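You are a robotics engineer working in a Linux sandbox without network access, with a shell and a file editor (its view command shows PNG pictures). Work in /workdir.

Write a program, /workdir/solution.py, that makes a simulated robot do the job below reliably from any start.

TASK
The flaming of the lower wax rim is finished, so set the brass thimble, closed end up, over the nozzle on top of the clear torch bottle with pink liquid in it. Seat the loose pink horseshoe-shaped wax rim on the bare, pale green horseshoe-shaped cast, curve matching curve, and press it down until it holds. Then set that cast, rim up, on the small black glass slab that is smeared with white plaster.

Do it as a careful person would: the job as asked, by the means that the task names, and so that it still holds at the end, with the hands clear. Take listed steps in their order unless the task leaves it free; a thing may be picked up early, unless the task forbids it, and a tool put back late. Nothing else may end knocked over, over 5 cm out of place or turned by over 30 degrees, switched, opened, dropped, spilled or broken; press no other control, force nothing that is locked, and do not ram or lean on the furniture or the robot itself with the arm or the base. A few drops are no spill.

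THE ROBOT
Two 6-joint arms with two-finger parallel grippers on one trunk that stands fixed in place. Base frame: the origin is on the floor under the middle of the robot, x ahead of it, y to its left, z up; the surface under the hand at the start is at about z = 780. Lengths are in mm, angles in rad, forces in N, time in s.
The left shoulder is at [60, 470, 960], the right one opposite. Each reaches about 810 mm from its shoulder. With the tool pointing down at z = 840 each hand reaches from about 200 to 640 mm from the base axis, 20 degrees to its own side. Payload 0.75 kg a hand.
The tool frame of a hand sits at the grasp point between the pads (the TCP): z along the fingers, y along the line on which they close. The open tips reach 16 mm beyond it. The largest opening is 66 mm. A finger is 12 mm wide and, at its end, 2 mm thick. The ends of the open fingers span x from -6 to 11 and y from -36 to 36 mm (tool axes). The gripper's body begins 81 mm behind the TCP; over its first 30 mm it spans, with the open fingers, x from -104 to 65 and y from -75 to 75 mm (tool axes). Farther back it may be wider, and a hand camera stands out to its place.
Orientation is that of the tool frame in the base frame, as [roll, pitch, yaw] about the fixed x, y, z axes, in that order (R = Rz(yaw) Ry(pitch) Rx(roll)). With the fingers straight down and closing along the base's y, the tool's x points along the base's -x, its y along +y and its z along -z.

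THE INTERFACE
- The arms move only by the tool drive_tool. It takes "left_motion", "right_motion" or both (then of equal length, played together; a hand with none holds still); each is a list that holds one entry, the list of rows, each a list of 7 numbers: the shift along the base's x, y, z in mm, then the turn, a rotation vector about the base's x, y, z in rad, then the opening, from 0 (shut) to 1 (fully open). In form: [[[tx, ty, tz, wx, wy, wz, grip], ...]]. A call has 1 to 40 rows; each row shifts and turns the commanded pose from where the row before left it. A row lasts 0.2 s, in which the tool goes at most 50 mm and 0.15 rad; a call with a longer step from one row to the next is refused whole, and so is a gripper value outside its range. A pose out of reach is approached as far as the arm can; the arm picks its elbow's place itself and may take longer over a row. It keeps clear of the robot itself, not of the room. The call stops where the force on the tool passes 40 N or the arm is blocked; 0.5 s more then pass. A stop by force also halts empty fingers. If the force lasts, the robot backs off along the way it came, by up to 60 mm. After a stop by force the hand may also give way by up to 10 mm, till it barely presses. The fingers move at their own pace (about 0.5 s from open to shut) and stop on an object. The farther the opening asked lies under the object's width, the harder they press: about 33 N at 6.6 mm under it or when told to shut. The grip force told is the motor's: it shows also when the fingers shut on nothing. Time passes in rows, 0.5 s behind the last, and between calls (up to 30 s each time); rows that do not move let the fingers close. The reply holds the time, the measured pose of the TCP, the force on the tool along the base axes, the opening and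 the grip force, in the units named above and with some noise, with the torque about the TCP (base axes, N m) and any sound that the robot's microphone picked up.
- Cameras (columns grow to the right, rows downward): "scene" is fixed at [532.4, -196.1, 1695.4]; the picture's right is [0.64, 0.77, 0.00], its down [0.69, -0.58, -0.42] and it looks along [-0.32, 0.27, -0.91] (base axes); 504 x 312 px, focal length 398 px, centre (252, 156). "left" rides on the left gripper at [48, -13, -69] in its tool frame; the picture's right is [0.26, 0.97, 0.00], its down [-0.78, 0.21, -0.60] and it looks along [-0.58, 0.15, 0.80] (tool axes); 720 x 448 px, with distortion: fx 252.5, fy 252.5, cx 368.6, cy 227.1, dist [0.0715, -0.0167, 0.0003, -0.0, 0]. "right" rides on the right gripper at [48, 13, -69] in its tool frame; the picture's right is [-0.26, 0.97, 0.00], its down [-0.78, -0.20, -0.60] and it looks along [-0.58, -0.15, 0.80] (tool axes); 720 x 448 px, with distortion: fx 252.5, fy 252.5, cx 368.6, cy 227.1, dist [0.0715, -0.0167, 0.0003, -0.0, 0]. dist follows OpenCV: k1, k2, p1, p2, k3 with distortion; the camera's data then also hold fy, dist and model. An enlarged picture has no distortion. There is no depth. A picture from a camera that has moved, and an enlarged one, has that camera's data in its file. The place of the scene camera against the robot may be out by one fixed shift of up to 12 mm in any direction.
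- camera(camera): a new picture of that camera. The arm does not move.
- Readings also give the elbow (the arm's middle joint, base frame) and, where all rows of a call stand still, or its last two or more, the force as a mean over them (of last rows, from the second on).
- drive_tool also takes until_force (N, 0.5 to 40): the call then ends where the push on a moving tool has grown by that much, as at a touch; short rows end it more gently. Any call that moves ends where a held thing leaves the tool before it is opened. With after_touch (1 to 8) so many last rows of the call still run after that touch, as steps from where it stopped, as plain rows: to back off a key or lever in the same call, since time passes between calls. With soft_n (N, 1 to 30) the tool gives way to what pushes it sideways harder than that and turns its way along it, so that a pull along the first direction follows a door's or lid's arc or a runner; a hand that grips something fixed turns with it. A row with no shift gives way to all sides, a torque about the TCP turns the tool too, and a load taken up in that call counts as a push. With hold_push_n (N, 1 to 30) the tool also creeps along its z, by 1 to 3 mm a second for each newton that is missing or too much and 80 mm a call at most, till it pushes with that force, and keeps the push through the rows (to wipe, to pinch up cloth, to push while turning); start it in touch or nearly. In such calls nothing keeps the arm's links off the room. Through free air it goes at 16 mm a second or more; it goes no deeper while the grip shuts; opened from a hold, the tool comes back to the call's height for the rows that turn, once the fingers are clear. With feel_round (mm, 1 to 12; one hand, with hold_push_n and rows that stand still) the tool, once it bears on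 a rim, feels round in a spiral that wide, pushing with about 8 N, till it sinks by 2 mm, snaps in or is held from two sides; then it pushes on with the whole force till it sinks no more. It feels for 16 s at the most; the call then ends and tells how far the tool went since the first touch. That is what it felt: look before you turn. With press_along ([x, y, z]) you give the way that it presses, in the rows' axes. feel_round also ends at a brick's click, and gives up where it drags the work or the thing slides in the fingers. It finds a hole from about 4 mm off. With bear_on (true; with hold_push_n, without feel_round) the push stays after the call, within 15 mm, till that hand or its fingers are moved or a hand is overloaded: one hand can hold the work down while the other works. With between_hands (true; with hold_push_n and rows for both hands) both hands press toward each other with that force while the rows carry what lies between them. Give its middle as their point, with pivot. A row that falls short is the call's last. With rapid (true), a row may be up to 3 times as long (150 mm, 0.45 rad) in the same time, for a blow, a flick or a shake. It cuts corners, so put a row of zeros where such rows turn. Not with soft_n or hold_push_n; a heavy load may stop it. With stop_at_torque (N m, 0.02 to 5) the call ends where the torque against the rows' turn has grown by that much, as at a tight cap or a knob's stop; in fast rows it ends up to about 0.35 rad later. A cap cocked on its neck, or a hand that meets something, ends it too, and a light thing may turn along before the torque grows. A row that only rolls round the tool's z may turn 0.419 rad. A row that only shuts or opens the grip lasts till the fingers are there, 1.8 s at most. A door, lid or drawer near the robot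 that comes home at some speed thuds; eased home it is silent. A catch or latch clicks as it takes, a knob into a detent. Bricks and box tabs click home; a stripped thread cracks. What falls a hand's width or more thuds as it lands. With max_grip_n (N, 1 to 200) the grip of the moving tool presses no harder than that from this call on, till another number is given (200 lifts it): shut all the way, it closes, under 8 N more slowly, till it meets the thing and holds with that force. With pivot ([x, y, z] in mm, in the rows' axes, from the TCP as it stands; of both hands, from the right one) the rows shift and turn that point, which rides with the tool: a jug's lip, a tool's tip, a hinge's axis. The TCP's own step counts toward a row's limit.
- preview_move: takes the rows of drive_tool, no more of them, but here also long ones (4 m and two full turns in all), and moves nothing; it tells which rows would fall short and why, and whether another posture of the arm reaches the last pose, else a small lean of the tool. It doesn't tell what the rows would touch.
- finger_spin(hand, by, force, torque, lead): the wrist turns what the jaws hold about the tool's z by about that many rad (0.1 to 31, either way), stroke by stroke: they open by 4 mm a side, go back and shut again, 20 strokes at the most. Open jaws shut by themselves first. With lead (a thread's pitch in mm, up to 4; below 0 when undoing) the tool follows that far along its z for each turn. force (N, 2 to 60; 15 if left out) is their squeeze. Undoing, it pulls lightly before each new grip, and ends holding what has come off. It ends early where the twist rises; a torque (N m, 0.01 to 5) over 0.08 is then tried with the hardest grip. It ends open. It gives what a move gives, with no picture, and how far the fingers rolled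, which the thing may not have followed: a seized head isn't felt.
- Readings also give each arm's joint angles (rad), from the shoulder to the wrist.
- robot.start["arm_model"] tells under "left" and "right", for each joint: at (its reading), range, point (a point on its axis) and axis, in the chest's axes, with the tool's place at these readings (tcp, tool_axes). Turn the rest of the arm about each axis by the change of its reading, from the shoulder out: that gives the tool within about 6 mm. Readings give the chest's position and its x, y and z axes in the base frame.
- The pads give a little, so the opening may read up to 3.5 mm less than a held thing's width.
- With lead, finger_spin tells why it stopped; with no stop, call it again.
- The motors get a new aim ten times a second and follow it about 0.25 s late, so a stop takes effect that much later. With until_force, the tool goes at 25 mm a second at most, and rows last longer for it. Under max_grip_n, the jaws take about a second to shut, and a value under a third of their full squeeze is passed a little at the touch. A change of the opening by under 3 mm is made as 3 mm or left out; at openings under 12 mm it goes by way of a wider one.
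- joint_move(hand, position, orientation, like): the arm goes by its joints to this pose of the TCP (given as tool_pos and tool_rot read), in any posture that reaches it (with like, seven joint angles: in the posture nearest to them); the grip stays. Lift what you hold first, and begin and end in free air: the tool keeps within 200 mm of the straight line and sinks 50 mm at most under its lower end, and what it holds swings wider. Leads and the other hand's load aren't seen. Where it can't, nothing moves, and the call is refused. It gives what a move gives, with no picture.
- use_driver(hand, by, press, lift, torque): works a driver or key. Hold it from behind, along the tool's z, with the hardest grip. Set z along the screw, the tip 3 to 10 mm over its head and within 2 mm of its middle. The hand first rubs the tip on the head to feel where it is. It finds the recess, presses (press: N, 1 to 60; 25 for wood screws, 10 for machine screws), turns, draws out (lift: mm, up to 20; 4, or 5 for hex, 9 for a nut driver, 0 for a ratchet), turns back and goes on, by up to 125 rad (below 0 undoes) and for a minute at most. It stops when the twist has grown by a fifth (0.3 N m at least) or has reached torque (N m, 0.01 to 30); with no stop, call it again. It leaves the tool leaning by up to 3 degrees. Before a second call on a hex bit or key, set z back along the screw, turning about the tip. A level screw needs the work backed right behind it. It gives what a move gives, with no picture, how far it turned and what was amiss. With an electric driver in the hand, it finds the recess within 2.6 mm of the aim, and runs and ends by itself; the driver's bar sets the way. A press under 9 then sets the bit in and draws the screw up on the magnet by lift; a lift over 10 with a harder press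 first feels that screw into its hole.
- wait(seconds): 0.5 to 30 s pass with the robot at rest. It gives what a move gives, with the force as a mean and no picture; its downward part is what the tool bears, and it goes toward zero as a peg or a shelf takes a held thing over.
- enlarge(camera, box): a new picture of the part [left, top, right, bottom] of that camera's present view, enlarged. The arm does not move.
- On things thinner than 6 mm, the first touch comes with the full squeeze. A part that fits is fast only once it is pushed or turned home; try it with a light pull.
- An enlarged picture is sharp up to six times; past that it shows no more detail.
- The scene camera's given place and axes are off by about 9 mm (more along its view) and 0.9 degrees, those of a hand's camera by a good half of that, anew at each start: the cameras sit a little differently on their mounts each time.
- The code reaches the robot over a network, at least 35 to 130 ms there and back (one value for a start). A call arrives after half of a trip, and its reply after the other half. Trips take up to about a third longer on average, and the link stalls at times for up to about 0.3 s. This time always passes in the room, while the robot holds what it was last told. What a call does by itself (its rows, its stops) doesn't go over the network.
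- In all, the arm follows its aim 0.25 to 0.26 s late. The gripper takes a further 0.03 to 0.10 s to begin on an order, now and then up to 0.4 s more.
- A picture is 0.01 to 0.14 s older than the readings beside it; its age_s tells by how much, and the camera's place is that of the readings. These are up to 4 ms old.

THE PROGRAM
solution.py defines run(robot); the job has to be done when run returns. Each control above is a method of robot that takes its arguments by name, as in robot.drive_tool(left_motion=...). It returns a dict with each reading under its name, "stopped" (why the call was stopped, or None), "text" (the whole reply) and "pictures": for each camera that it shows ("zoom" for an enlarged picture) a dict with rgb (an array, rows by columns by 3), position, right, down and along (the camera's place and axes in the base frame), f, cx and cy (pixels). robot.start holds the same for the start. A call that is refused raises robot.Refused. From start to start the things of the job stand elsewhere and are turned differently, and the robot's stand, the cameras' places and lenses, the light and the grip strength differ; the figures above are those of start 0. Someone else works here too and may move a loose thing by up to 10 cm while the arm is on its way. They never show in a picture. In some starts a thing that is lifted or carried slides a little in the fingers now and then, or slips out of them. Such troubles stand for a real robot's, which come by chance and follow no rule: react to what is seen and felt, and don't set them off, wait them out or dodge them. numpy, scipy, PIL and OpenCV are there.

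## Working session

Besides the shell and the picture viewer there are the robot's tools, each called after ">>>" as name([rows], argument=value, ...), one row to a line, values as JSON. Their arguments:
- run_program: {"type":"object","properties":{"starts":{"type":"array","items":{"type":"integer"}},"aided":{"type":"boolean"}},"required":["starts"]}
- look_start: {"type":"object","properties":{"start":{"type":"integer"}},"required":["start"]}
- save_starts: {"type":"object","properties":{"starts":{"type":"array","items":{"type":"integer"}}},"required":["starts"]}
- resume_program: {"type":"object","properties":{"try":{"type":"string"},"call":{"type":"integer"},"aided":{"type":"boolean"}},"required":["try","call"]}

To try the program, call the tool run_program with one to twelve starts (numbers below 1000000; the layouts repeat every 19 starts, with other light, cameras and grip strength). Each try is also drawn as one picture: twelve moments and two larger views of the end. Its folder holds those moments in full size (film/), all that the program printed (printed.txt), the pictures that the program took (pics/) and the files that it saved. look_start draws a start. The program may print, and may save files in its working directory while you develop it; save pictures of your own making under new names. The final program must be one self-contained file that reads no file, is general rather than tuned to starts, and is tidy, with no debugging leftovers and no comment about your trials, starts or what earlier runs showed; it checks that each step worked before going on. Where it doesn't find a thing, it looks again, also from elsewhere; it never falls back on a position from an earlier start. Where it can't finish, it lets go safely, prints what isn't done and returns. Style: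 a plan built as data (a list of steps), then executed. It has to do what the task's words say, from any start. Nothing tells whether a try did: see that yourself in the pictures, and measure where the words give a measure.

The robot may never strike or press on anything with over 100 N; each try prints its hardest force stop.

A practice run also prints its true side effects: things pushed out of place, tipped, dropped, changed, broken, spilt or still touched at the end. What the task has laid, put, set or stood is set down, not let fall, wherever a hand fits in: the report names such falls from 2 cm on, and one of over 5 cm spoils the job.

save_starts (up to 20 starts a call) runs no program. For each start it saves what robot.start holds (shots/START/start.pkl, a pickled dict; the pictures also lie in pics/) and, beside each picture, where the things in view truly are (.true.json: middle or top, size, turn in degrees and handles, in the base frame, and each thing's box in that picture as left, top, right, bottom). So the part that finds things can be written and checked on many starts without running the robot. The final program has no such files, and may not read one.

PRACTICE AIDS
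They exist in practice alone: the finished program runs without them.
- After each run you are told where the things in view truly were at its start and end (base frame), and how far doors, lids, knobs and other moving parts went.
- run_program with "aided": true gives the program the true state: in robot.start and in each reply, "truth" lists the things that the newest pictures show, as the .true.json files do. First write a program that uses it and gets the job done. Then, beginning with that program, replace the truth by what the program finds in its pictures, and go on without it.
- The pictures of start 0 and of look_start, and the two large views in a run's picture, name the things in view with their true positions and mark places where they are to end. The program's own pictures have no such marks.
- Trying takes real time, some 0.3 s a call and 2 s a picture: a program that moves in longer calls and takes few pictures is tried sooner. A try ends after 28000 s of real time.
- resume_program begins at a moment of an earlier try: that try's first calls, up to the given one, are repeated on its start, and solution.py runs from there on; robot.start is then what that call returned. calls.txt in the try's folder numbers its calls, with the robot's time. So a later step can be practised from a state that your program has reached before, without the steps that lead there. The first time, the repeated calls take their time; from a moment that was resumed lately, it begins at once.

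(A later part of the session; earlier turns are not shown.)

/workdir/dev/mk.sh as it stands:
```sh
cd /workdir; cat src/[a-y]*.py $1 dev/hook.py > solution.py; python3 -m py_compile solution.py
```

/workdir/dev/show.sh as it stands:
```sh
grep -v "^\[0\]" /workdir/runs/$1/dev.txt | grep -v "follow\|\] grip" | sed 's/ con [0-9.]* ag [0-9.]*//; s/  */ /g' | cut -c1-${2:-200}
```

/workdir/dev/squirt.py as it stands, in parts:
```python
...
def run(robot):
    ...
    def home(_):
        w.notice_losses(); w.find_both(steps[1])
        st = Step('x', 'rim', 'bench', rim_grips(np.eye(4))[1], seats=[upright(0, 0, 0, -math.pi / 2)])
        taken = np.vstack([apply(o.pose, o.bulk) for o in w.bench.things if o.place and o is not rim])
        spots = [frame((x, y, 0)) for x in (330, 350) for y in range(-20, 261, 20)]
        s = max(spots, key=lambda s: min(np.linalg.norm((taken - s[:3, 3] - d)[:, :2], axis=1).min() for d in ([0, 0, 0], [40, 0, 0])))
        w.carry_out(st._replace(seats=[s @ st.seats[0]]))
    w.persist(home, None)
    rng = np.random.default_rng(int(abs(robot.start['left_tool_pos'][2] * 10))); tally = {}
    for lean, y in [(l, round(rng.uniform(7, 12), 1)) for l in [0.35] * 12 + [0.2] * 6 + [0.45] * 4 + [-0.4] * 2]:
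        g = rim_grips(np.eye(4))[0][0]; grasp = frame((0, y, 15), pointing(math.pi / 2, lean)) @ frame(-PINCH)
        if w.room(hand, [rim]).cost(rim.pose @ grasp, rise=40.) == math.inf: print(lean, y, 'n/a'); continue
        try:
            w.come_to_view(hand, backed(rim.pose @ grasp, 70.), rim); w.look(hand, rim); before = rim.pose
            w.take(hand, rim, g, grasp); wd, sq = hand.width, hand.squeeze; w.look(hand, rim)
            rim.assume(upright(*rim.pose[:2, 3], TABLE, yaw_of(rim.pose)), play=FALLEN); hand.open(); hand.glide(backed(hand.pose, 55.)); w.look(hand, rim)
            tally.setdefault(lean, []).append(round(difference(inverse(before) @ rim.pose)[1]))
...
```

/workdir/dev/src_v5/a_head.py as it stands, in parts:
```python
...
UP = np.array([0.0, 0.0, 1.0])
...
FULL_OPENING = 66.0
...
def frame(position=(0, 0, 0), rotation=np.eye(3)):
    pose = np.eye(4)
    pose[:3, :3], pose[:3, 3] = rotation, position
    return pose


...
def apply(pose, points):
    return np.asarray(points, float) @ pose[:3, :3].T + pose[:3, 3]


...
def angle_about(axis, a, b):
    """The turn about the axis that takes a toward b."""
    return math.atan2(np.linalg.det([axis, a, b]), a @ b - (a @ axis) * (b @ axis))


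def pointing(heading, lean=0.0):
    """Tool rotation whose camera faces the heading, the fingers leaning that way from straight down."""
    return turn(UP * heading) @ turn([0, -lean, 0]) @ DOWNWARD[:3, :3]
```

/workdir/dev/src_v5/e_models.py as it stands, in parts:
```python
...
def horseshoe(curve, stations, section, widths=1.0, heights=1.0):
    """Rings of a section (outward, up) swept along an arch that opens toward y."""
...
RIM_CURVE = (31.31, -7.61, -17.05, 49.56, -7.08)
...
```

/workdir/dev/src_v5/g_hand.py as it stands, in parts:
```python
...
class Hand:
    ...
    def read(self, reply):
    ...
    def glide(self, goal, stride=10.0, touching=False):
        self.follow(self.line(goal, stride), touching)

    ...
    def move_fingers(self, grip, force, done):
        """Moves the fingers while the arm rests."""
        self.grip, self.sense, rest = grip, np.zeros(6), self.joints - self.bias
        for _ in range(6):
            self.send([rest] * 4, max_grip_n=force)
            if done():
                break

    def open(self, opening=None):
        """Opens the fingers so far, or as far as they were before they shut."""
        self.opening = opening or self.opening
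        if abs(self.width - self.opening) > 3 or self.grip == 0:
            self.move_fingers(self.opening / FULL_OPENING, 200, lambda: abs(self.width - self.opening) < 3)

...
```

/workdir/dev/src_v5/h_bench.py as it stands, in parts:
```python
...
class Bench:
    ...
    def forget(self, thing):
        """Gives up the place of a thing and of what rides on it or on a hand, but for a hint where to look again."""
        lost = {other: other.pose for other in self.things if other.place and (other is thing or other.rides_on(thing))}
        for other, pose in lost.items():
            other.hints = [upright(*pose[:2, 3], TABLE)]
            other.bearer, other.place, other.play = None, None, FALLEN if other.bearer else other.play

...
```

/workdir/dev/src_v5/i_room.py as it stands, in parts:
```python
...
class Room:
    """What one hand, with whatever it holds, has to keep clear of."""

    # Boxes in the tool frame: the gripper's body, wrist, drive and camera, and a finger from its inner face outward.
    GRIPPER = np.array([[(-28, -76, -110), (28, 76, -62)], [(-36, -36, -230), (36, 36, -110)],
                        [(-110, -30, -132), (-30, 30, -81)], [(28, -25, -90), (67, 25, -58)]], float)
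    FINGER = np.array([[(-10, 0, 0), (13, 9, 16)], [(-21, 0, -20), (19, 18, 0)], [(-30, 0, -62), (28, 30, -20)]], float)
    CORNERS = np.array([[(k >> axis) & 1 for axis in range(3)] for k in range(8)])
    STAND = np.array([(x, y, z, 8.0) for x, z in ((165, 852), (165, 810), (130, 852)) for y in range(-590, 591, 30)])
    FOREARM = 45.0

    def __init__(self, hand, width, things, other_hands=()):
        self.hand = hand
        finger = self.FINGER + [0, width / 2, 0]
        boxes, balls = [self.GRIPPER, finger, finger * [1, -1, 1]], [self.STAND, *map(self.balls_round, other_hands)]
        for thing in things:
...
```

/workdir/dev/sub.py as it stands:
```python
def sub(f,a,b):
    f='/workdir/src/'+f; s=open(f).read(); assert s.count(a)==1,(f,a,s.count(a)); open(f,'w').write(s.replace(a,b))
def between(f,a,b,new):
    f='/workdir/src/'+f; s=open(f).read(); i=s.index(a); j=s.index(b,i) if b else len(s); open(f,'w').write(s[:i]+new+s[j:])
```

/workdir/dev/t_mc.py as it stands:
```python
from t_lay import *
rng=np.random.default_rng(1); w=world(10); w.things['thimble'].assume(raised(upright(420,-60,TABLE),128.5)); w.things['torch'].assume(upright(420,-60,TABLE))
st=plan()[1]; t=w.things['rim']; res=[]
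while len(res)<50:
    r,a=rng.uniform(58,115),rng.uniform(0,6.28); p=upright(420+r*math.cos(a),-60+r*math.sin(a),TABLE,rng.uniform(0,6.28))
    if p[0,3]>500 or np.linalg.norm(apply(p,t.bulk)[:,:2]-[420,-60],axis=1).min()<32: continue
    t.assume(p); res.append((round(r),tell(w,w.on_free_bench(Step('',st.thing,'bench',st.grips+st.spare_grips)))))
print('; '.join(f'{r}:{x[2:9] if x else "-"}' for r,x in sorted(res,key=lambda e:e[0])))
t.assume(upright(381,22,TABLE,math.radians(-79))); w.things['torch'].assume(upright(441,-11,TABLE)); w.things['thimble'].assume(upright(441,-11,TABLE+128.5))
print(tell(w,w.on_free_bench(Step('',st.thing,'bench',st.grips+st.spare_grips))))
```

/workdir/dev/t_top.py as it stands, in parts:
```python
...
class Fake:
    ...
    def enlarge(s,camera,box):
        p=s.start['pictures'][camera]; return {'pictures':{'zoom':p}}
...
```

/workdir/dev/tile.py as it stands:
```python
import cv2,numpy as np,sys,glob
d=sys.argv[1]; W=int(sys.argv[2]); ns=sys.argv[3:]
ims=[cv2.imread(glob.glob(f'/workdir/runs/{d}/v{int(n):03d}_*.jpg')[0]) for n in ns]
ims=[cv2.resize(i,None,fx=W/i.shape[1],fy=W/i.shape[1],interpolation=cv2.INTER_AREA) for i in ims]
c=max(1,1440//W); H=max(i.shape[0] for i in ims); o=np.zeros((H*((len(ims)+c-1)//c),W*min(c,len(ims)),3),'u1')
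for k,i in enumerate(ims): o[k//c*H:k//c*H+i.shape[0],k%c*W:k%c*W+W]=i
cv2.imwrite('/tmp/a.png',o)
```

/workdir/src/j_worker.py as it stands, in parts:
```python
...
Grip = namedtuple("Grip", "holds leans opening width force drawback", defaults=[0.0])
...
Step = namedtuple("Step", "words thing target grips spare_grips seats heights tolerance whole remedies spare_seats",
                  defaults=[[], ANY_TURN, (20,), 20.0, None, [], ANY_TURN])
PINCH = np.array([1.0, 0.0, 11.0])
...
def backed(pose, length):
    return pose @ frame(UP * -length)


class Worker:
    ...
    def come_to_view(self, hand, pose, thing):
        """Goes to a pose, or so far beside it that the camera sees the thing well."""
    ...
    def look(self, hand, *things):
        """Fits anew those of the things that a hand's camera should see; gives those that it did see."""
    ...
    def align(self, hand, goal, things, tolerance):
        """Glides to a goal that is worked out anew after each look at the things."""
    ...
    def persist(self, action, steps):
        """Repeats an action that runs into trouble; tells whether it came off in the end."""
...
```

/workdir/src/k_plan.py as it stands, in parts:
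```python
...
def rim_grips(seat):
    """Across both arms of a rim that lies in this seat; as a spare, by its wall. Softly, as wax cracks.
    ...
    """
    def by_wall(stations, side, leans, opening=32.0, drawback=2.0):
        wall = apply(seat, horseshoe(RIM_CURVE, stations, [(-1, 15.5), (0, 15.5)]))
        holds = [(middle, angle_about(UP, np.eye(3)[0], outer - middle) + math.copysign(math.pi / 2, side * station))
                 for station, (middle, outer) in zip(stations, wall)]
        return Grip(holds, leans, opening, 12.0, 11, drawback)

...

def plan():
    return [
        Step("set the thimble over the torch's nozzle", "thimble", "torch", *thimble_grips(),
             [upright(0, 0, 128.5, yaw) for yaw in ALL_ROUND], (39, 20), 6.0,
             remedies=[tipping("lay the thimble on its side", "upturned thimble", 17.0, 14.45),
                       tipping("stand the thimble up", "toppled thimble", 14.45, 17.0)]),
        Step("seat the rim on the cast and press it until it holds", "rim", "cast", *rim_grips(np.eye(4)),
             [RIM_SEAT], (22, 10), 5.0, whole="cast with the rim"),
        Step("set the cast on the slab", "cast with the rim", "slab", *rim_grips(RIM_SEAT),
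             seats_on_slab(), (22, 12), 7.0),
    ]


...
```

>>> run_program(starts=[122,124,116], aided=true)

```text
start 122: the program ran to its end; ended at 503 s after 382 calls; force stops 0; side effects: none; picture: runs/031_start122/film.png
truly, at the start (base frame, mm): tall snuffing thimble middle [340.0, -263.0, 797.0], turned 153.0 degrees; torch head middle [406.0, -211.0, 916.0], turned 79.0 degrees; lower jaw cast middle [302.0, 124.0, 791.0], turned 140.0 degrees; mixing slab middle [496.0, 133.0, 782.0], turned -96.0 degrees; alcohol torch middle [406.0, -211.0, 843.0], turned 79.0 degrees; lower wax rim middle [344.0, -30.0, 790.0], turned -90.0 degrees; plaster lump middle [518.0, 96.0, 789.0], turned -93.0 degrees; hot rim plate middle [570.0, -184.0, 789.0], turned -87.0 degrees; sponge middle [555.0, -400.0, 796.0]
truly, at the end (base frame, mm): tall snuffing thimble middle [340.0, -263.0, 797.0], turned 153.0 degrees; torch head middle [406.0, -211.0, 916.0], turned 79.0 degrees; lower jaw cast middle [302.0, 124.0, 791.0], turned 140.0 degrees; mixing slab middle [496.0, 133.0, 782.0], turned -96.0 degrees; lower wax rim middle [392.0, -77.0, 790.0], turned -136.0 degrees; alcohol torch middle [406.0, -211.0, 843.0], turned 79.0 degrees; plaster lump middle [518.0, 96.0, 789.0], turned -93.0 degrees; hot rim plate middle [570.0, -184.0, 789.0], turned -87.0 degrees; blue work cloth middle [739.0, -100.0, 786.0], its own corners [[640.0, -37.0, 783.0], [635.0, -184.0, 786.0], [818.0, -200.0, 781.0], [819.0, -41.0, 785.0]], 95% lying open; sponge middle [555.0, -400.0, 796.0]; tooth box lid middle [757.0, 29.0, 793.0], turned to -0.0 degrees (shut 0.0, open 170.0); tooth box middle [757.0, 29.0, 785.0], turned -164.0 degrees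; wax stick middle [679.0, 193.0, 785.0], turned -117.0 degrees; tooth box lid middle [765.0, 59.0, 793.0], turned to -0.0 degrees (shut 0.0, open 170.0); wax scoop middle [732.0, 134.0, 783.0], turned 37.0 degrees; tooth box middle [765.0, 59.0, 785.0], turned -164.0 degrees
truly, parts that move: tooth box lid turns from 0 (shut) to 170 (open) degrees: -0 at the start, -0 to -0 on the way, -0 at the end; pliers handle turns from 0 (shut) to -22 (open) degrees: 0 at the start, 0 to 0 on the way, 0 at the end; tooth box lid turns from 0 (shut) to 170 (open) degrees: -0 at the start, -0 to -0 on the way, -0 at the end; tooth box lid turns from 0 (shut) to 170 (open) degrees: -0 at the start, -0 to -0 on the way, -0 at the end; curing box door turns from 0 (shut) to 115 (open) degrees: 0 at the start, 0 to 0 on the way, 0 at the end; tooth box lid turns from 0 (shut) to 170 (open) degrees: -0 at the start, -0 to -0 on the way, -0 at the end
1 0.75 r 10.6 -1 0 4 2 7 4 | 0 -1 -2
2 0.3 r 15.1 -2 -2 -1 -2 3 -1 | 0 3 -3
2 0.3 r 15.1 0 -2 -1 -1 4 -1 | 1 6 -2
0 0.58 l 10.3 0 0 0 0 1 -1 | 0 0 0
2 0.3 r 16.6 1 -2 -1 -1 1 -2 | 0 0 0
1 0.6 r 10.1 0 -3 0 -2 0 0 | 0 -1 -1
0 -0.6 r 10.3 0 -1 0 -1 -1 -2 | 0 -1 0
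2 -0.15 l 15.1 -3 -2 0 -1 -2 6 | 0 0 1
2 0.15 l 15.4 2 -2 -1 -1 2 0 | 0 1 -1
0 0.3 l 10.3 0 0 0 0 0 -1 | 0 -1 0
1 0.4 l 10.6 0 -1 0 1 0 0 | 0 0 0
2 -0.3 r 17.5 -1 -4 -1 -3 2 3 | -1 0 0
0 0.45 r 10.1 0 0 0 0 0 1 | -3 2 10
0 0.58 r 10.3 0 -1 0 0 0 0 | 2 -2 1
1 -0.3 r 10.3 -1 0 0 0 1 -1 | 1 1 1
2 0.0 r 15.1 2 -2 -1 -1 1 -5 | 0 1 -1

start 124: the program ran to its end; ended at 457 s after 373 calls; force stops 0; side effects: none; picture: runs/031_start124/film.png
truly, at the start (base frame, mm): tall snuffing thimble middle [372.0, -84.0, 797.0], turned 132.0 degrees; torch head middle [401.0, -193.0, 916.0], turned 62.0 degrees; lower jaw cast middle [318.0, 251.0, 791.0], turned -13.0 degrees; mixing slab middle [469.0, 158.0, 782.0], turned 137.0 degrees; plaster lump middle [427.0, 163.0, 789.0], turned 140.0 degrees; alcohol torch middle [401.0, -193.0, 843.0], turned 62.0 degrees; lower wax rim middle [344.0, 20.0, 790.0], turned -90.0 degrees; hot rim plate middle [570.0, -134.0, 789.0], turned -87.0 degrees
truly, at the end (base frame, mm): tall snuffing thimble middle [372.0, -84.0, 797.0], turned 132.0 degrees; torch head middle [401.0, -193.0, 916.0], turned 62.0 degrees; lower jaw cast middle [318.0, 251.0, 791.0], turned -13.0 degrees; mixing slab middle [469.0, 158.0, 782.0], turned 137.0 degrees; lower wax rim middle [342.0, 45.0, 790.0], turned -47.0 degrees; plaster lump middle [427.0, 163.0, 789.0], turned 140.0 degrees; alcohol torch middle [401.0, -193.0, 843.0], turned 62.0 degrees; hot rim plate middle [570.0, -134.0, 789.0], turned -87.0 degrees; wax stick middle [679.0, 243.0, 785.0], turned -117.0 degrees; wax stick middle [694.0, 239.0, 786.0], turned -120.0 degrees; wax spatula middle [684.0, 280.0, 790.0], turned -130.0 degrees; wax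 scoop middle [732.0, 184.0, 783.0], turned 37.0 degrees; tooth box lid middle [757.0, 79.0, 793.0], turned to -0.0 degrees (shut 0.0, open 170.0); tooth box middle [757.0, 79.0, 785.0], turned -164.0 degrees; red pen middle [746.0, 184.0, 784.0], turned 37.0 degrees; pliers handle middle [732.0, 249.0, 784.0], turned to 0.0 degrees (shut 0.0, open -22.0)
truly, parts that move: tooth box lid turns from 0 (shut) to 170 (open) degrees: -0 at the start, -0 to -0 on the way, -0 at the end; pliers handle turns from 0 (shut) to -22 (open) degrees: 0 at the start, 0 to 0 on the way, 0 at the end; tooth box lid turns from 0 (shut) to 170 (open) degrees: -0 at the start, -0 to -0 on the way, -0 at the end; tooth box lid turns from 0 (shut) to 170 (open) degrees: -0 at the start, -0 to -0 on the way, -0 at the end
2 0.3 l 16.3 -1 -2 -1 -1 -1 1 | -1 0 0
0 0.58 l 10.2 0 -1 0 0 0 2 | 5 -1 -11
1 -0.3 TROUBLE the left hand has lost its hold
0 0.45 l 10.2 1 0 4 3 -8 -4 | -2 -1 0
2 0.15 l 15.4 -2 -2 -1 -2 -1 5 | 0 1 1
1 0.75 l 9.9 1 0 0 -1 -1 0 | 0 -1 0
0 -0.6 l 10.6 1 -2 1 0 0 4 | 0 0 0
2 0.0 l 17.0 -1 -3 -1 -2 -2 4 | 0 0 0
2 -0.3 l 15.0 4 -3 -1 -3 -10 -4 | 0 18 0
0 0.58 TROUBLE stopped in row 4 (left hand): the held thing left the tool; the commanded pose is now the measured one
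1 0.4 TROUBLE stopped in row 3 (left hand): the held thing left the tool; the commanded pose is now the measured one
2 0.3 l 16.0 2 -3 -1 -2 3 -3 | 0 0 0
0 0.3 l 10.6 0 -1 0 0 0 1 | 0 0 0
2 -0.15 l 15.7 -2 -2 -1 -1 0 4 | 0 1 0
2 0.3 l 16.6 -2 -3 -2 -2 -1 4 | -1 0 0
1 0.6 l 10.2 1 -2 0 0 0 1 | 0 -1 0

start 116: the program ran to its end; ended at 259 s after 182 calls; force stops 0; side effects: lower rim is still touched; picture: runs/031_start116/film.png
truly, at the start (base frame, mm): tall snuffing thimble middle [437.0, 7.0, 797.0], turned 104.0 degrees; torch head middle [351.0, -140.0, 916.0], turned 95.0 degrees; lower jaw cast middle [334.0, 252.0, 791.0], turned 36.0 degrees; mixing slab middle [468.0, 109.0, 782.0], turned 80.0 degrees; alcohol torch middle [351.0, -140.0, 843.0], turned 95.0 degrees; plaster lump middle [449.0, 147.0, 789.0], turned 83.0 degrees; lower wax rim middle [344.0, 20.0, 790.0], turned -90.0 degrees; wax stick middle [679.0, 243.0, 785.0], turned -117.0 degrees; wax spatula middle [684.0, 280.0, 790.0], turned -130.0 degrees; cream note middle [737.0, 470.0, 1015.0], its own corners [[740.0, 502.0, 981.0], [736.0, 444.0, 971.0], [737.0, 436.0, 1051.0], [737.0, 497.0, 1053.0]], 9% lying open; wax stick middle [694.0, 239.0, 786.0], turned -120.0 degrees; spirit lamp middle [703.0, 364.0, 802.0], turned -90.0 degrees; hot rim plate middle [570.0, -134.0, 789.0], turned -87.0 degrees; brass filler cap middle [726.0, 341.0, 806.0], turned -90.0 degrees; kitchen timer middle [785.0, 85.0, 1065.0], turned -90.0 degrees; pliers handle middle [732.0, 249.0, 784.0], turned to 0.0 degrees (shut 0.0, open -22.0)
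truly, at the end (base frame, mm): tall snuffing thimble middle [437.0, 7.0, 797.0], turned 104.0 degrees; torch head middle [351.0, -140.0, 916.0], turned 95.0 degrees; lower jaw cast middle [334.0, 252.0, 791.0], turned 36.0 degrees; mixing slab middle [468.0, 109.0, 782.0], turned 80.0 degrees; lower wax rim middle [201.0, 297.0, 1043.0], turned 141.0 degrees; sponge middle [555.0, -350.0, 796.0]; hot rim plate middle [570.0, -134.0, 789.0], turned -87.0 degrees; curing box door middle [749.0, -273.0, 850.0], turned to 0.0 degrees (shut 0.0, open 115.0); alcohol torch middle [351.0, -140.0, 843.0], turned 95.0 degrees; start button middle [751.0, -358.0, 844.0], slid to -0.0 (shut 0.0, open 3.0); polishing paste bar middle [715.0, -395.0, 789.0], turned -78.0 degrees; light curing box middle [835.0, -285.0, 855.0], turned -90.0 degrees; kitchen scale middle [640.0, -525.0, 789.0], turned -90.0 degrees; blue work cloth middle [739.0, -50.0, 786.0], its own corners [[640.0, 13.0, 783.0], [635.0, -134.0, 786.0], [818.0, -150.0, 781.0], [819.0, 8.0, 785.0]], 95% lying open; kitchen scale tare button middle [554.0, -580.0, 799.0], slid to -0.0 (shut 0.0, open 2.0); plaster lump middle [449.0, 147.0, 789.0], turned 83.0 degrees
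truly, parts that move: pliers handle turns from 0 (shut) to -22 (open) degrees: 0 at the start, 0 to 0 on the way, 0 at the end; tooth box lid turns from 0 (shut) to 170 (open) degrees: -0 at the start, -0 to -0 on the way, -0 at the end; tooth box lid turns from 0 (shut) to 170 (open) degrees: -0 at the start, -0 to -0 on the way, -0 at the end; tooth box lid turns from 0 (shut) to 170 (open) degrees: -0 at the start, -0 to -0 on the way, -0 at the end; tooth box lid turns from 0 (shut) to 170 (open) degrees: -0 at the start, -0 to -0 on the way, -0 at the end; curing box door turns from 0 (shut) to 115 (open) degrees: 0 at the start, 0 to 0 on the way, 0 at the end; start button slides from 0 (shut) to 3 (open) mm: -0 at the start, -0 to -0 on the way, -0 at the end; kitchen scale tare button slides from 0 (shut) to 2 (open) mm: -0 at the start, -0 to -0 on the way, -0 at the end
2 0.0 l 17.3 -1 -3 -1 -2 1 0 | 1 3 6
0 0.58 TROUBLE stopped in row 5 (left hand): the held thing left the tool; the commanded pose is now the measured one
1 0.6 r 10.5 -1 -2 1 1 0 0 | 1 -1 1
2 -0.15 l 16.7 0 -3 0 -2 1 1 | 1 1 1
0 -0.6 l 10.3 -1 -1 0 -1 0 -3 | 1 0 0
1 0.75 l 10.3 1 0 0 -1 -1 0 | -6 0 8
2 0.15 TROUBLE the rim is not where it was
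1 -0.3 TROUBLE the rim is not where it was
2 0.3 n/a
0 0.45 n/a
1 0.4 n/a
0 0.58 n/a
0 0.3 n/a
2 0.3 n/a
2 0.3 n/a
2 -0.3 n/a
```

```bash
cd /workdir; r=031_start116; n=$(grep -n "rim is not where" runs/$r/dev.txt | head -1 | cut -d: -f1); head -n $((n+22)) runs/$r/dev.txt | grep -v "follow\|candidate\|route\|view" | sed 's/ con [0-9.]* ag [0-9.]*//; s/  */ /g; s/accept //; s/ merit / m/; s/ len / l/; s/\. / /g' | tail -n 24 | cut -c1-190; v=$(head -n $n runs/$r/dev.txt | grep -o "v[0-9][0-9][0-9]" | tail -n 2 | sed 's/v0*//' | tr '\n' ' '); echo $v; python3 dev/tile.py $r 500 $v
```

```text
[0] fingers left 0.68 629.26 2.09
[0] fingers right 0.78 444.88 2.71
[1] v001 thimble left m1.00 l215 sur 0.64 at [453.3 10 797 ] yaw 0.2 tilt 0.0 TRUE [437.0, 7.0, 797.0] 104.0 0
[1] v002 thimble right m0.96 l63 sur 1.84 at [448.7 17.1 797 ] yaw 0.8 tilt 0.0 TRUE [437.0, 7.0, 797.0] 104.0 0
[1] v003 thimble scene m0.89 l191 sur 1.90 at [453.6 13.9 797 ] yaw 1.1 tilt 0.0 TRUE [437.0, 7.0, 797.0] 104.0 0
[2] v004 torch scene m0.99 l784 sur 0.66 at [ 365.6 -133.5 843 ] yaw -0.6 tilt 0.1 TRUE [351.0, -140.0, 843.0] 95.0 0
[2] reject v005 torch left m0.00 l0
[2] v006 torch right m0.83 l1003 sur 3.35 at [ 354 -143.4 843 ] yaw -1.6 tilt 0.0 TRUE [351.0, -140.0, 843.0] 95.0 0
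[3] v007 rim scene m1.00 l371 sur 0.82 at [345.5 16.4 790.4] yaw -89.5 tilt 0.0 TRUE [344.0, 20.0, 790.0] -90.0 0
[3] v008 rim left m0.96 l107 sur 1.49 at [345.8 16.7 790.4] yaw -89.6 tilt 0.0 TRUE [344.0, 20.0, 790.0] -90.0 0
[3] v009 rim right m0.66 l565 sur 1.99 at [345.7 15.4 790.3] yaw -89.5 tilt 0.0 TRUE [344.0, 20.0, 790.0] -90.0 0
[4] v010 cast left m0.99 l255 sur 0.47 at [332.4 246.1 790.5] yaw 36.6 tilt 0.0 TRUE [334.0, 252.0, 791.0] 36.0 0
[4] v011 cast right m0.83 l124 sur 3.21 at [332.2 248.5 790.4] yaw 36.0 tilt 0.1 TRUE [334.0, 252.0, 791.0] 36.0 0
[4] v012 cast scene m0.83 l383 sur 1.26 at [332.4 248.7 790.4] yaw 36.3 tilt 0.1 TRUE [334.0, 252.0, 791.0] 36.0 0
[5] v013 slab left m0.96 l609 sur 1.84 at [469 107.5 782.4] yaw 80.1 tilt 0.1 TRUE [468.0, 109.0, 782.0] 80.0 0
[5] v014 slab right m0.94 l592 sur 1.36 at [469 107.6 782.4] yaw 80.2 tilt 0.1 TRUE [468.0, 109.0, 782.0] 80.0 0
[5] v015 slab scene m0.97 l779 sur 1.84 at [469.6 108 782.4] yaw 80.4 tilt 0.1 TRUE [468.0, 109.0, 782.0] 80.0 0
head: invalid number of lines: ‘runs/031_start116/dev.txt’
Traceback (most recent call last):
  File "/workdir/dev/tile.py", line 5, in <module>
    c=max(1,1440//W); H=max(i.shape[0] for i in ims); o=np.zeros((H*((len(ims)+c-1)//c),W*min(c,len(ims)),3),'u1')
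                        ~~~^^^^^^^^^^^^^^^^^^^^^^^^^
ValueError: max() iterable argument is empty
```

View /tmp/a.png

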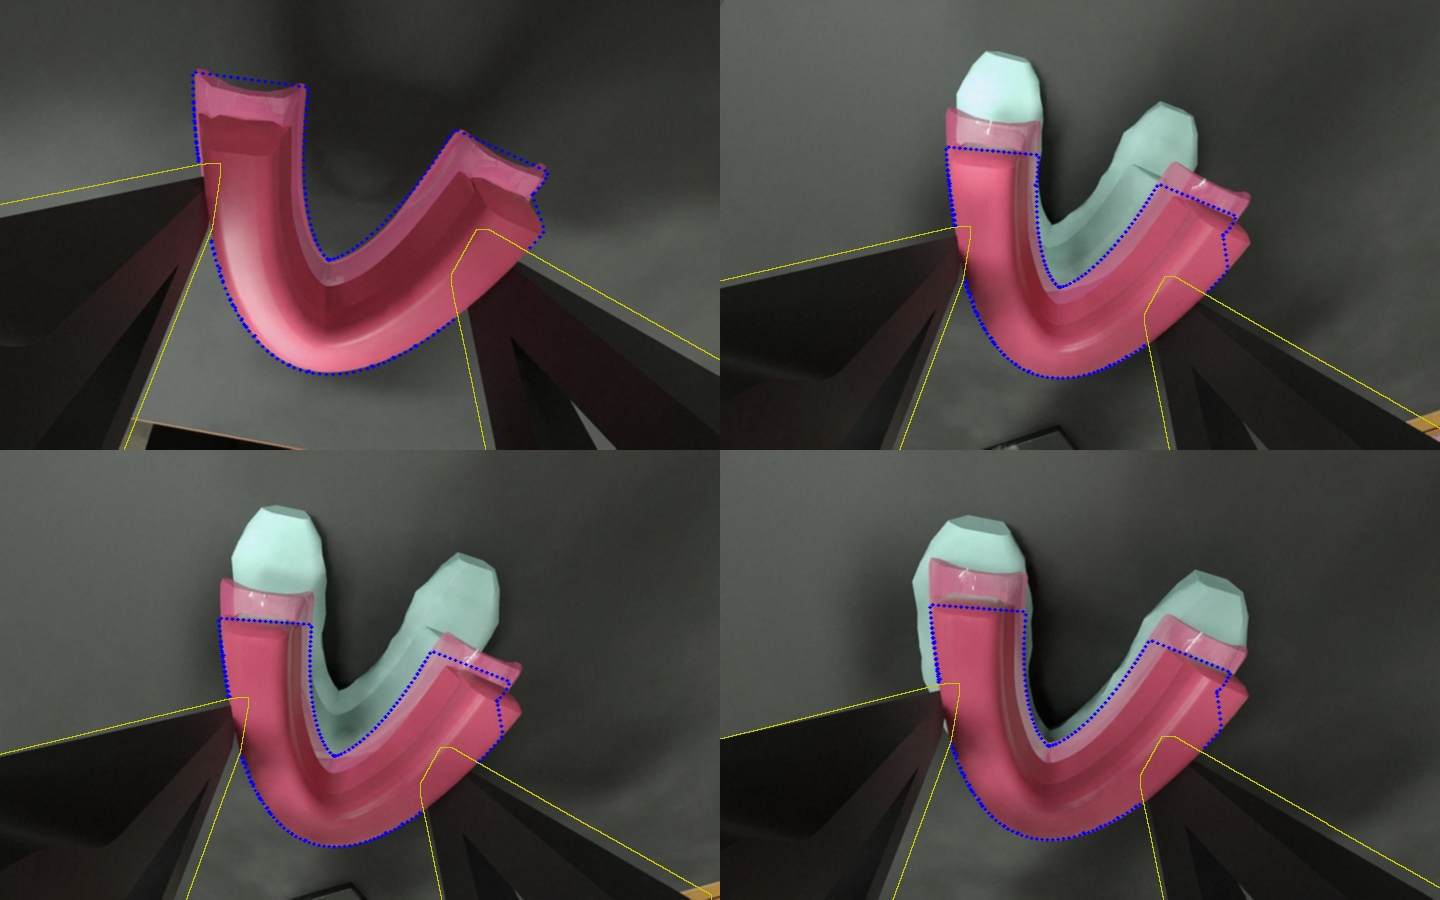

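```bash
cd /workdir; r=031_start116; n=$(grep -n "\] reject" runs/$r/dev.txt | sed -n '2,$p' | awk -F: '$1>150{print $1; exit}'); grep -n "\] reject\|width" runs/$r/dev.txt | cut -c1-60 | tr '\n' ';'; rm -f /tmp/a.png
```

```text
9:[2] reject v005 torch left merit 0.00 con 0.00 ag 0.00 len;37:[15] width 17.30 9.40;67:[35] width 12.40 10.00;76:[44] reject v029 rim right merit 0.00 con 0.00 ag 0.00 le;77:[44] reject v030 rim scene merit 0.33 con 0.11 ag 0.33 le;92:[53] width 10.50 9.80;127:[77] width 16.70 11.50;157:[97] width 10.50 9.10;187:[116] width 10.50 9.30;217:[138] width 15.90 10.70;233:[150] reject v071 rim left merit 0.59 con 0.38 ag 0.59 l;260:[170] reject v073 rim scene merit 0.30 con 0.15 ag 0.30 ;268:[173] reject v074 rim right merit 0.11 con 0.04 ag 0.11 ;274:[181] reject v075 rim right merit 0.46 con 0.00 ag 0.46 ;277:[182] reject v077 rim left merit 0.00 con 0.00 ag 0.00 l;278:[182] reject v078 rim scene merit 0.00 con 0.00 ag 0.00 ;
```

```bash
cd /workdir; r=031_start116; sed -n 217,262p runs/$r/dev.txt | grep -v "follow\|candidate\|route\|view" | sed 's/ con [0-9.]* ag [0-9.]*//; s/  */ /g; s/accept //; s/ merit / m/; s/ len / l/; s/\. / /g' | cut -c1-190; python3 dev/tile.py $r 480 70 71 72
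```

```text
[138] width 15.90 10.70
[140] v067 rim left m0.99 l270 sur 3.21 at [349.4 118.6 814.4] yaw 140.0 tilt 2.1 rel [ 5.2 -13.6 26.9] miss [ 2.5 -2.5 -0.6 -1 1.3 -4.1] TRUE [346.0, 120.0, 816.0] 139.0 0
[142] v068 rim left m0.99 l272 sur 1.26 at [344.2 78.7 820.2] yaw 89.7 tilt 0.8 rel [ 5.3 -13.6 26.9] miss [ 2.6 -2.5 -0.6 -0.5 1 -4.2] TRUE [342.0, 79.0, 821.0] 89.0 2
[144] v069 rim left m0.99 l269 sur 1.05 at [345.1 79.7 811.4] yaw 90.0 tilt 0.5 rel [ 5.3 -13.6 26.9] miss [ 2.6 -2.5 -0.6 -0.2 0.9 -4.3] TRUE [343.0, 80.0, 812.0] 89.0 2
[144] align [ 0.1 -0.2 0.7 -0.5 -0.2 0.1]
[145] touch 0 [0.2 1.2 0.5] [3.7, -4.1, 6.9]
[146] touch 3 [ 0.1 1.4 -0.9] [7.6, -7.1, 12.7]
[147] v070 rim left m0.99 l270 sur 0.89 at [345.2 81.1 789.7] yaw 89.7 tilt 0.3 rel [ 5.3 -13.6 26.8] miss [ 2.6 -2.5 -0.5 -0 0.8 -4.3] TRUE [343.0, 81.0, 791.0] 89.0 1
[147] rel [ 1.5 -0.1 -0.9 0.2 -0.1 -0.3]
[150] reject v071 rim left m0.59 l308
[170] v072 rim left m0.86 l765 sur 3.43 at [ 538.9 -283 800.4] yaw -123.6 tilt 22.5 TRUE [438.0, 225.0, 1001.0] 148.0 21
[170] reject v073 rim scene m0.30 l719
[170] grasp 2.74 ('right', 32.0, array([ 12.1, 15.2, -53.6]))
[170] grasp 2.74 ('right', 32.0, array([ 12.1, 15.2, -53.6]))
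```

View /tmp/a.png

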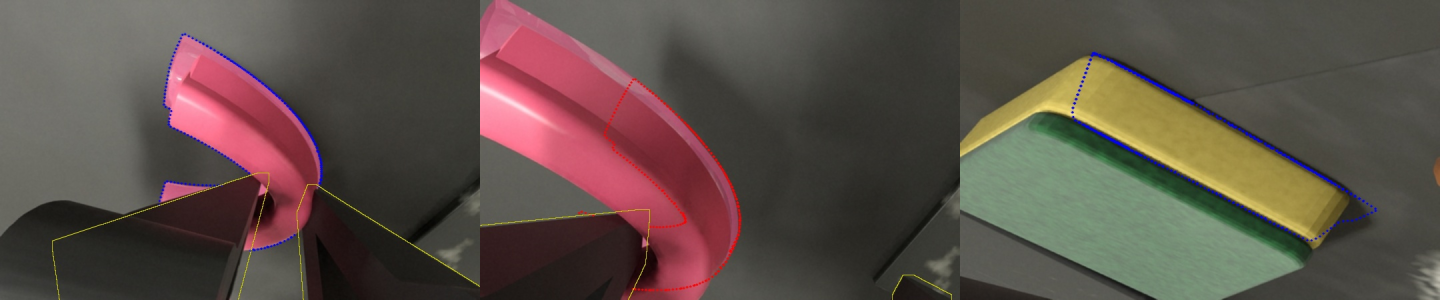

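```bash
cd /workdir/dev; export OMP_NUM_THREADS=1; python3 - <<'E'
from sub import *
between('k_plan.py','    def by_wall(','def plan():','''    sides, wall = (math.pi / 2, -math.pi / 2), apply(seat, horseshoe(RIM_CURVE, (-0.85, 0.85), [(-1, 15.5), (0, 15.5)]))
    across = [(apply(seat, (0, 10, 15.0)), side) for side in sides]
    facing_ends, facing_bend = ([(middle, angle_about(UP, np.eye(3)[0], outer - middle) + side * math.copysign(1, middle[0]))
                                 for middle, outer in wall] for side in sides)
    return ([Grip(across, (0.2, 0.05, -0.1, -0.25, -0.4, 0.32, 0.45), FULL_OPENING, 52.0, 13)],
            [Grip(facing_ends, (0.0, 0.15, 0.3, 0.45, 0.58, -0.2, -0.4, -0.6), 32.0, 12.0, 11, 2.0),
             Grip(facing_bend, (0.0, -0.15, -0.3, 0.2, 0.4, 0.6, 0.75), 32.0, 12.0, 11, 2.0)])


''')
sub('i_room.py','''    FINGER = np.array([[(-10, 0, 0), (13, 9, 16)], [(-21, 0, -20), (19, 18, 0)], [(-30, 0, -62), (28, 30, -20)]], float)
''','''    FINGER = np.array([[(-10, 0, 0), (13, 9, 16)], [(-21, 0, -16), (18, 16, 0)], [(-26, 0, -28), (21, 22, -16)],
                       [(-30, 0, -40), (24, 27, -28)], [(-30, 0, -62), (28, 30, -40)]], float)
''')
E
python3 t_lay.py; python3 t_mc.py | tail -n 2 | cut -c1-530
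```

```text
[[102, 78], [-78, -102]]
0 l op66 d0 lean 0.20 gap 47 | l op66 d0 lean 0.32 gap 59
1 l op66 d0 lean 0.10 gap 31 | l op66 d0 lean 0.20 gap 60
2 l op66 d0 lean 0.05 gap 55 | l op66 d0 lean 0.20 gap 74
3 l op66 d0 lean 0.40 gap 27 | l op66 d0 lean 0.20 gap 60
4 l op66 d0 lean 0.20 gap 30 | l op66 d0 lean 0.32 gap 67
5 l op66 d0 lean 0.05 gap 43 | l op66 d0 lean 0.05 gap 53
6 l op66 d0 lean 0.05 gap 50 | l op66 d0 lean 0.20 gap 51
7 ASIDE l op32 d2 lean 0.40 gap 26 | l op66 d0 lean 0.20 gap 83
8 l op66 d0 lean 0.32 gap 60 | l op66 d0 lean 0.20 gap 65
9 l op66 d0 lean 0.05 gap 49 | l op66 d0 lean 0.32 gap 73
10 l op66 d0 lean 0.05 gap 81 | l op66 d0 lean 0.05 gap 73
11 l op66 d0 lean 0.20 gap 50 | l op66 d0 lean 0.20 gap 69
12 l op66 d0 lean 0.40 gap 7 | l op66 d0 lean 0.20 gap 83
13 l op66 d0 lean 0.45 gap 14 | l op66 d0 lean 0.20 gap 62
14 l op66 d0 lean 0.20 gap 43 | l op66 d0 lean 0.20 gap 71
15 l op66 d0 lean 0.25 gap 33 | l op66 d0 lean 0.20 gap 83
16 l op66 d0 lean 0.32 gap 53 | l op66 d0 lean 0.20 gap 39
17 l op66 d0 lean 0.20 gap 20 | l op66 d0 lean 0.45 gap 61
18 l op66 d0 lean 0.05 gap 42 | l op66 d0 lean 0.20 gap 31
59:-; 60:op32 d2; 60:op32 d2; 62:-; 62:-; 64:op32 d2; 66:op32 d2; 67:op32 d2; 69:-; 69:op32 d2; 70:-; 70:-; 72:op32 d2; 74:op32 d2; 74:op66 d0; 74:op32 d2; 76:-; 77:op32 d2; 77:op66 d0; 79:op32 d2; 82:op66 d0; 84:-; 86:op32 d2; 87:-; 87:op66 d0; 87:op32 d2; 91:op66 d0; 92:op32 d2; 97:op66 d0; 97:op66 d0; 98:-; 99:op32 d2; 99:op66 d0; 101:op66 d0; 102:op66 d0; 102:op66 d0; 103:op32 d2; 105:op66 d0; 105:op66 d0; 106:op32 d2; 106:op66 d0; 107:op66 d0; 107:op66 d0; 109:op66 d0; 112:op66 d0; 113:op66 d0; 113:op66 d0; 113:op32 d2;
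None
```

```bash
cd /workdir; python3 - <<'E'
s=open('dev/squirt.py').read()
i=s.index('    rng = np.random'); s=s[:i]+'''    bad = 0
    for n in range(16):
        lean, y = 0.7, 10
        g = rim_grips(np.eye(4))[0][0]; grasp = frame((0, y, 15), pointing(math.pi / 2, lean)) @ frame(-PINCH)
        hand.open(66); w.come_to_view(hand, backed(rim.pose @ grasp, 70.), rim); w.look(hand, rim)
        w.align(hand, lambda: backed(rim.pose @ grasp, 32.0), [rim], 3.0); w.align(hand, lambda: rim.pose @ grasp, [rim], 2.0)
        o, ims = [], []
        for op in (66, 60, 56, 52, 48, 44, 40):
            hand.move_fingers(op / 66, 13, lambda: True); o.append((hand.width, hand.squeeze))
            ims.append(robot.enlarge(camera='left', box=[170, 130, 470, 360])['pictures']['zoom']['rgb'])
            if hand.squeeze > 6: break
        ok = hand.width > 47; print(n, 'ok' if ok else o)
        cv2.imwrite(f'seq{n}_{ok}.jpg', np.hstack([cv2.resize(i, (480, 368)) for i in ims])[..., ::-1])
        hand.open(66); hand.glide(backed(hand.pose, 55.))
        if not ok:
            bad += 1; w.bench.forget(rim)
            if bad == 2: return
            rim_home = rim_grips; w.persist(home, None)
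'''
s=s.replace("st = Step('x', 'rim', 'bench', rim_grips(np.eye(4))[1]","st = Step('x', 'rim', 'bench', rim_grips(np.eye(4))[0]")
open('dev/squirt2.py','w').write(s)
E
bash dev/mk.sh dev/squirt2.py
```

```text
(no output)
```

>>> run_program(starts=[122])

```text
start 122: the program ran to its end; ended at 156 s after 165 calls; force stops 0; side effects: none; picture: runs/032_start122/film.png
truly, at the start (base frame, mm): tall snuffing thimble middle [340.0, -263.0, 797.0], turned 153.0 degrees; torch head middle [406.0, -211.0, 916.0], turned 79.0 degrees; lower jaw cast middle [302.0, 124.0, 791.0], turned 140.0 degrees; mixing slab middle [496.0, 133.0, 782.0], turned -96.0 degrees; alcohol torch middle [406.0, -211.0, 843.0], turned 79.0 degrees; lower wax rim middle [344.0, -30.0, 790.0], turned -90.0 degrees; plaster lump middle [518.0, 96.0, 789.0], turned -93.0 degrees; hot rim plate middle [570.0, -184.0, 789.0], turned -87.0 degrees; sponge middle [555.0, -400.0, 796.0]
truly, at the end (base frame, mm): tall snuffing thimble middle [340.0, -263.0, 797.0], turned 153.0 degrees; torch head middle [406.0, -211.0, 916.0], turned 79.0 degrees; lower jaw cast middle [302.0, 124.0, 791.0], turned 140.0 degrees; mixing slab middle [496.0, 133.0, 782.0], turned -96.0 degrees; lower wax rim middle [350.0, 265.0, 790.0], turned -74.0 degrees; plaster lump middle [518.0, 96.0, 789.0], turned -93.0 degrees; alcohol torch middle [406.0, -211.0, 843.0], turned 79.0 degrees; wax spatula middle [684.0, 230.0, 790.0], turned -130.0 degrees; wax stick middle [679.0, 193.0, 785.0], turned -117.0 degrees; wax stick middle [694.0, 189.0, 786.0], turned -120.0 degrees; spirit lamp middle [703.0, 314.0, 802.0], turned -90.0 degrees; sponge middle [555.0, -400.0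, 796.0]; flowered table mat middle [693.0, 365.0, 780.0], turned -90.0 degrees; brass filler cap middle [726.0, 291.0, 806.0], turned -90.0 degrees; pliers handle middle [732.0, 199.0, 784.0], turned to 0.0 degrees (shut 0.0, open -22.0); hot rim plate middle [570.0, -184.0, 789.0], turned -87.0 degrees
truly, parts that move: tooth box lid turns from 0 (shut) to 170 (open) degrees: -0 at the start, -0 to -0 on the way, -0 at the end; pliers handle turns from 0 (shut) to -22 (open) degrees: 0 at the start, 0 to 0 on the way, 0 at the end
0 ok
1 ok
2 ok
3 [(66.0, 0.0), (59.0, 0.0), (55.9, 0.0), (52.1, 0.0), (48.0, 0.1), (44.2, 0.3), (40.1, 0.1)]
4 [(65.5, 0.0), (61.7, 0.0), (57.6, 0.0), (50.6, 0.1), (47.8, 0.2), (43.7, 0.1), (39.6, 0.0)]
```

```bash
cd /workdir/runs/032_start122; python3 -c "
import cv2,numpy as np
R=[]
for f,k in (('seq3_False.jpg',(1,3,4,5)),('seq4_False.jpg',(1,3,4,5)),('seq2_True.jpg',(1,2,3,4))):
    m=cv2.imread(f); n=m.shape[1]//480; R.append(np.hstack([m[:,min(i,n-1)*480:min(i,n-1)*480+480] for i in k]))
o=np.vstack(R); o=(255*(o/255.)**.7).astype('u1'); cv2.imwrite('/tmp/a.png',cv2.resize(o,None,fx=.75,fy=.75,interpolation=cv2.INTER_AREA))"
```

```text
(no output)
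```

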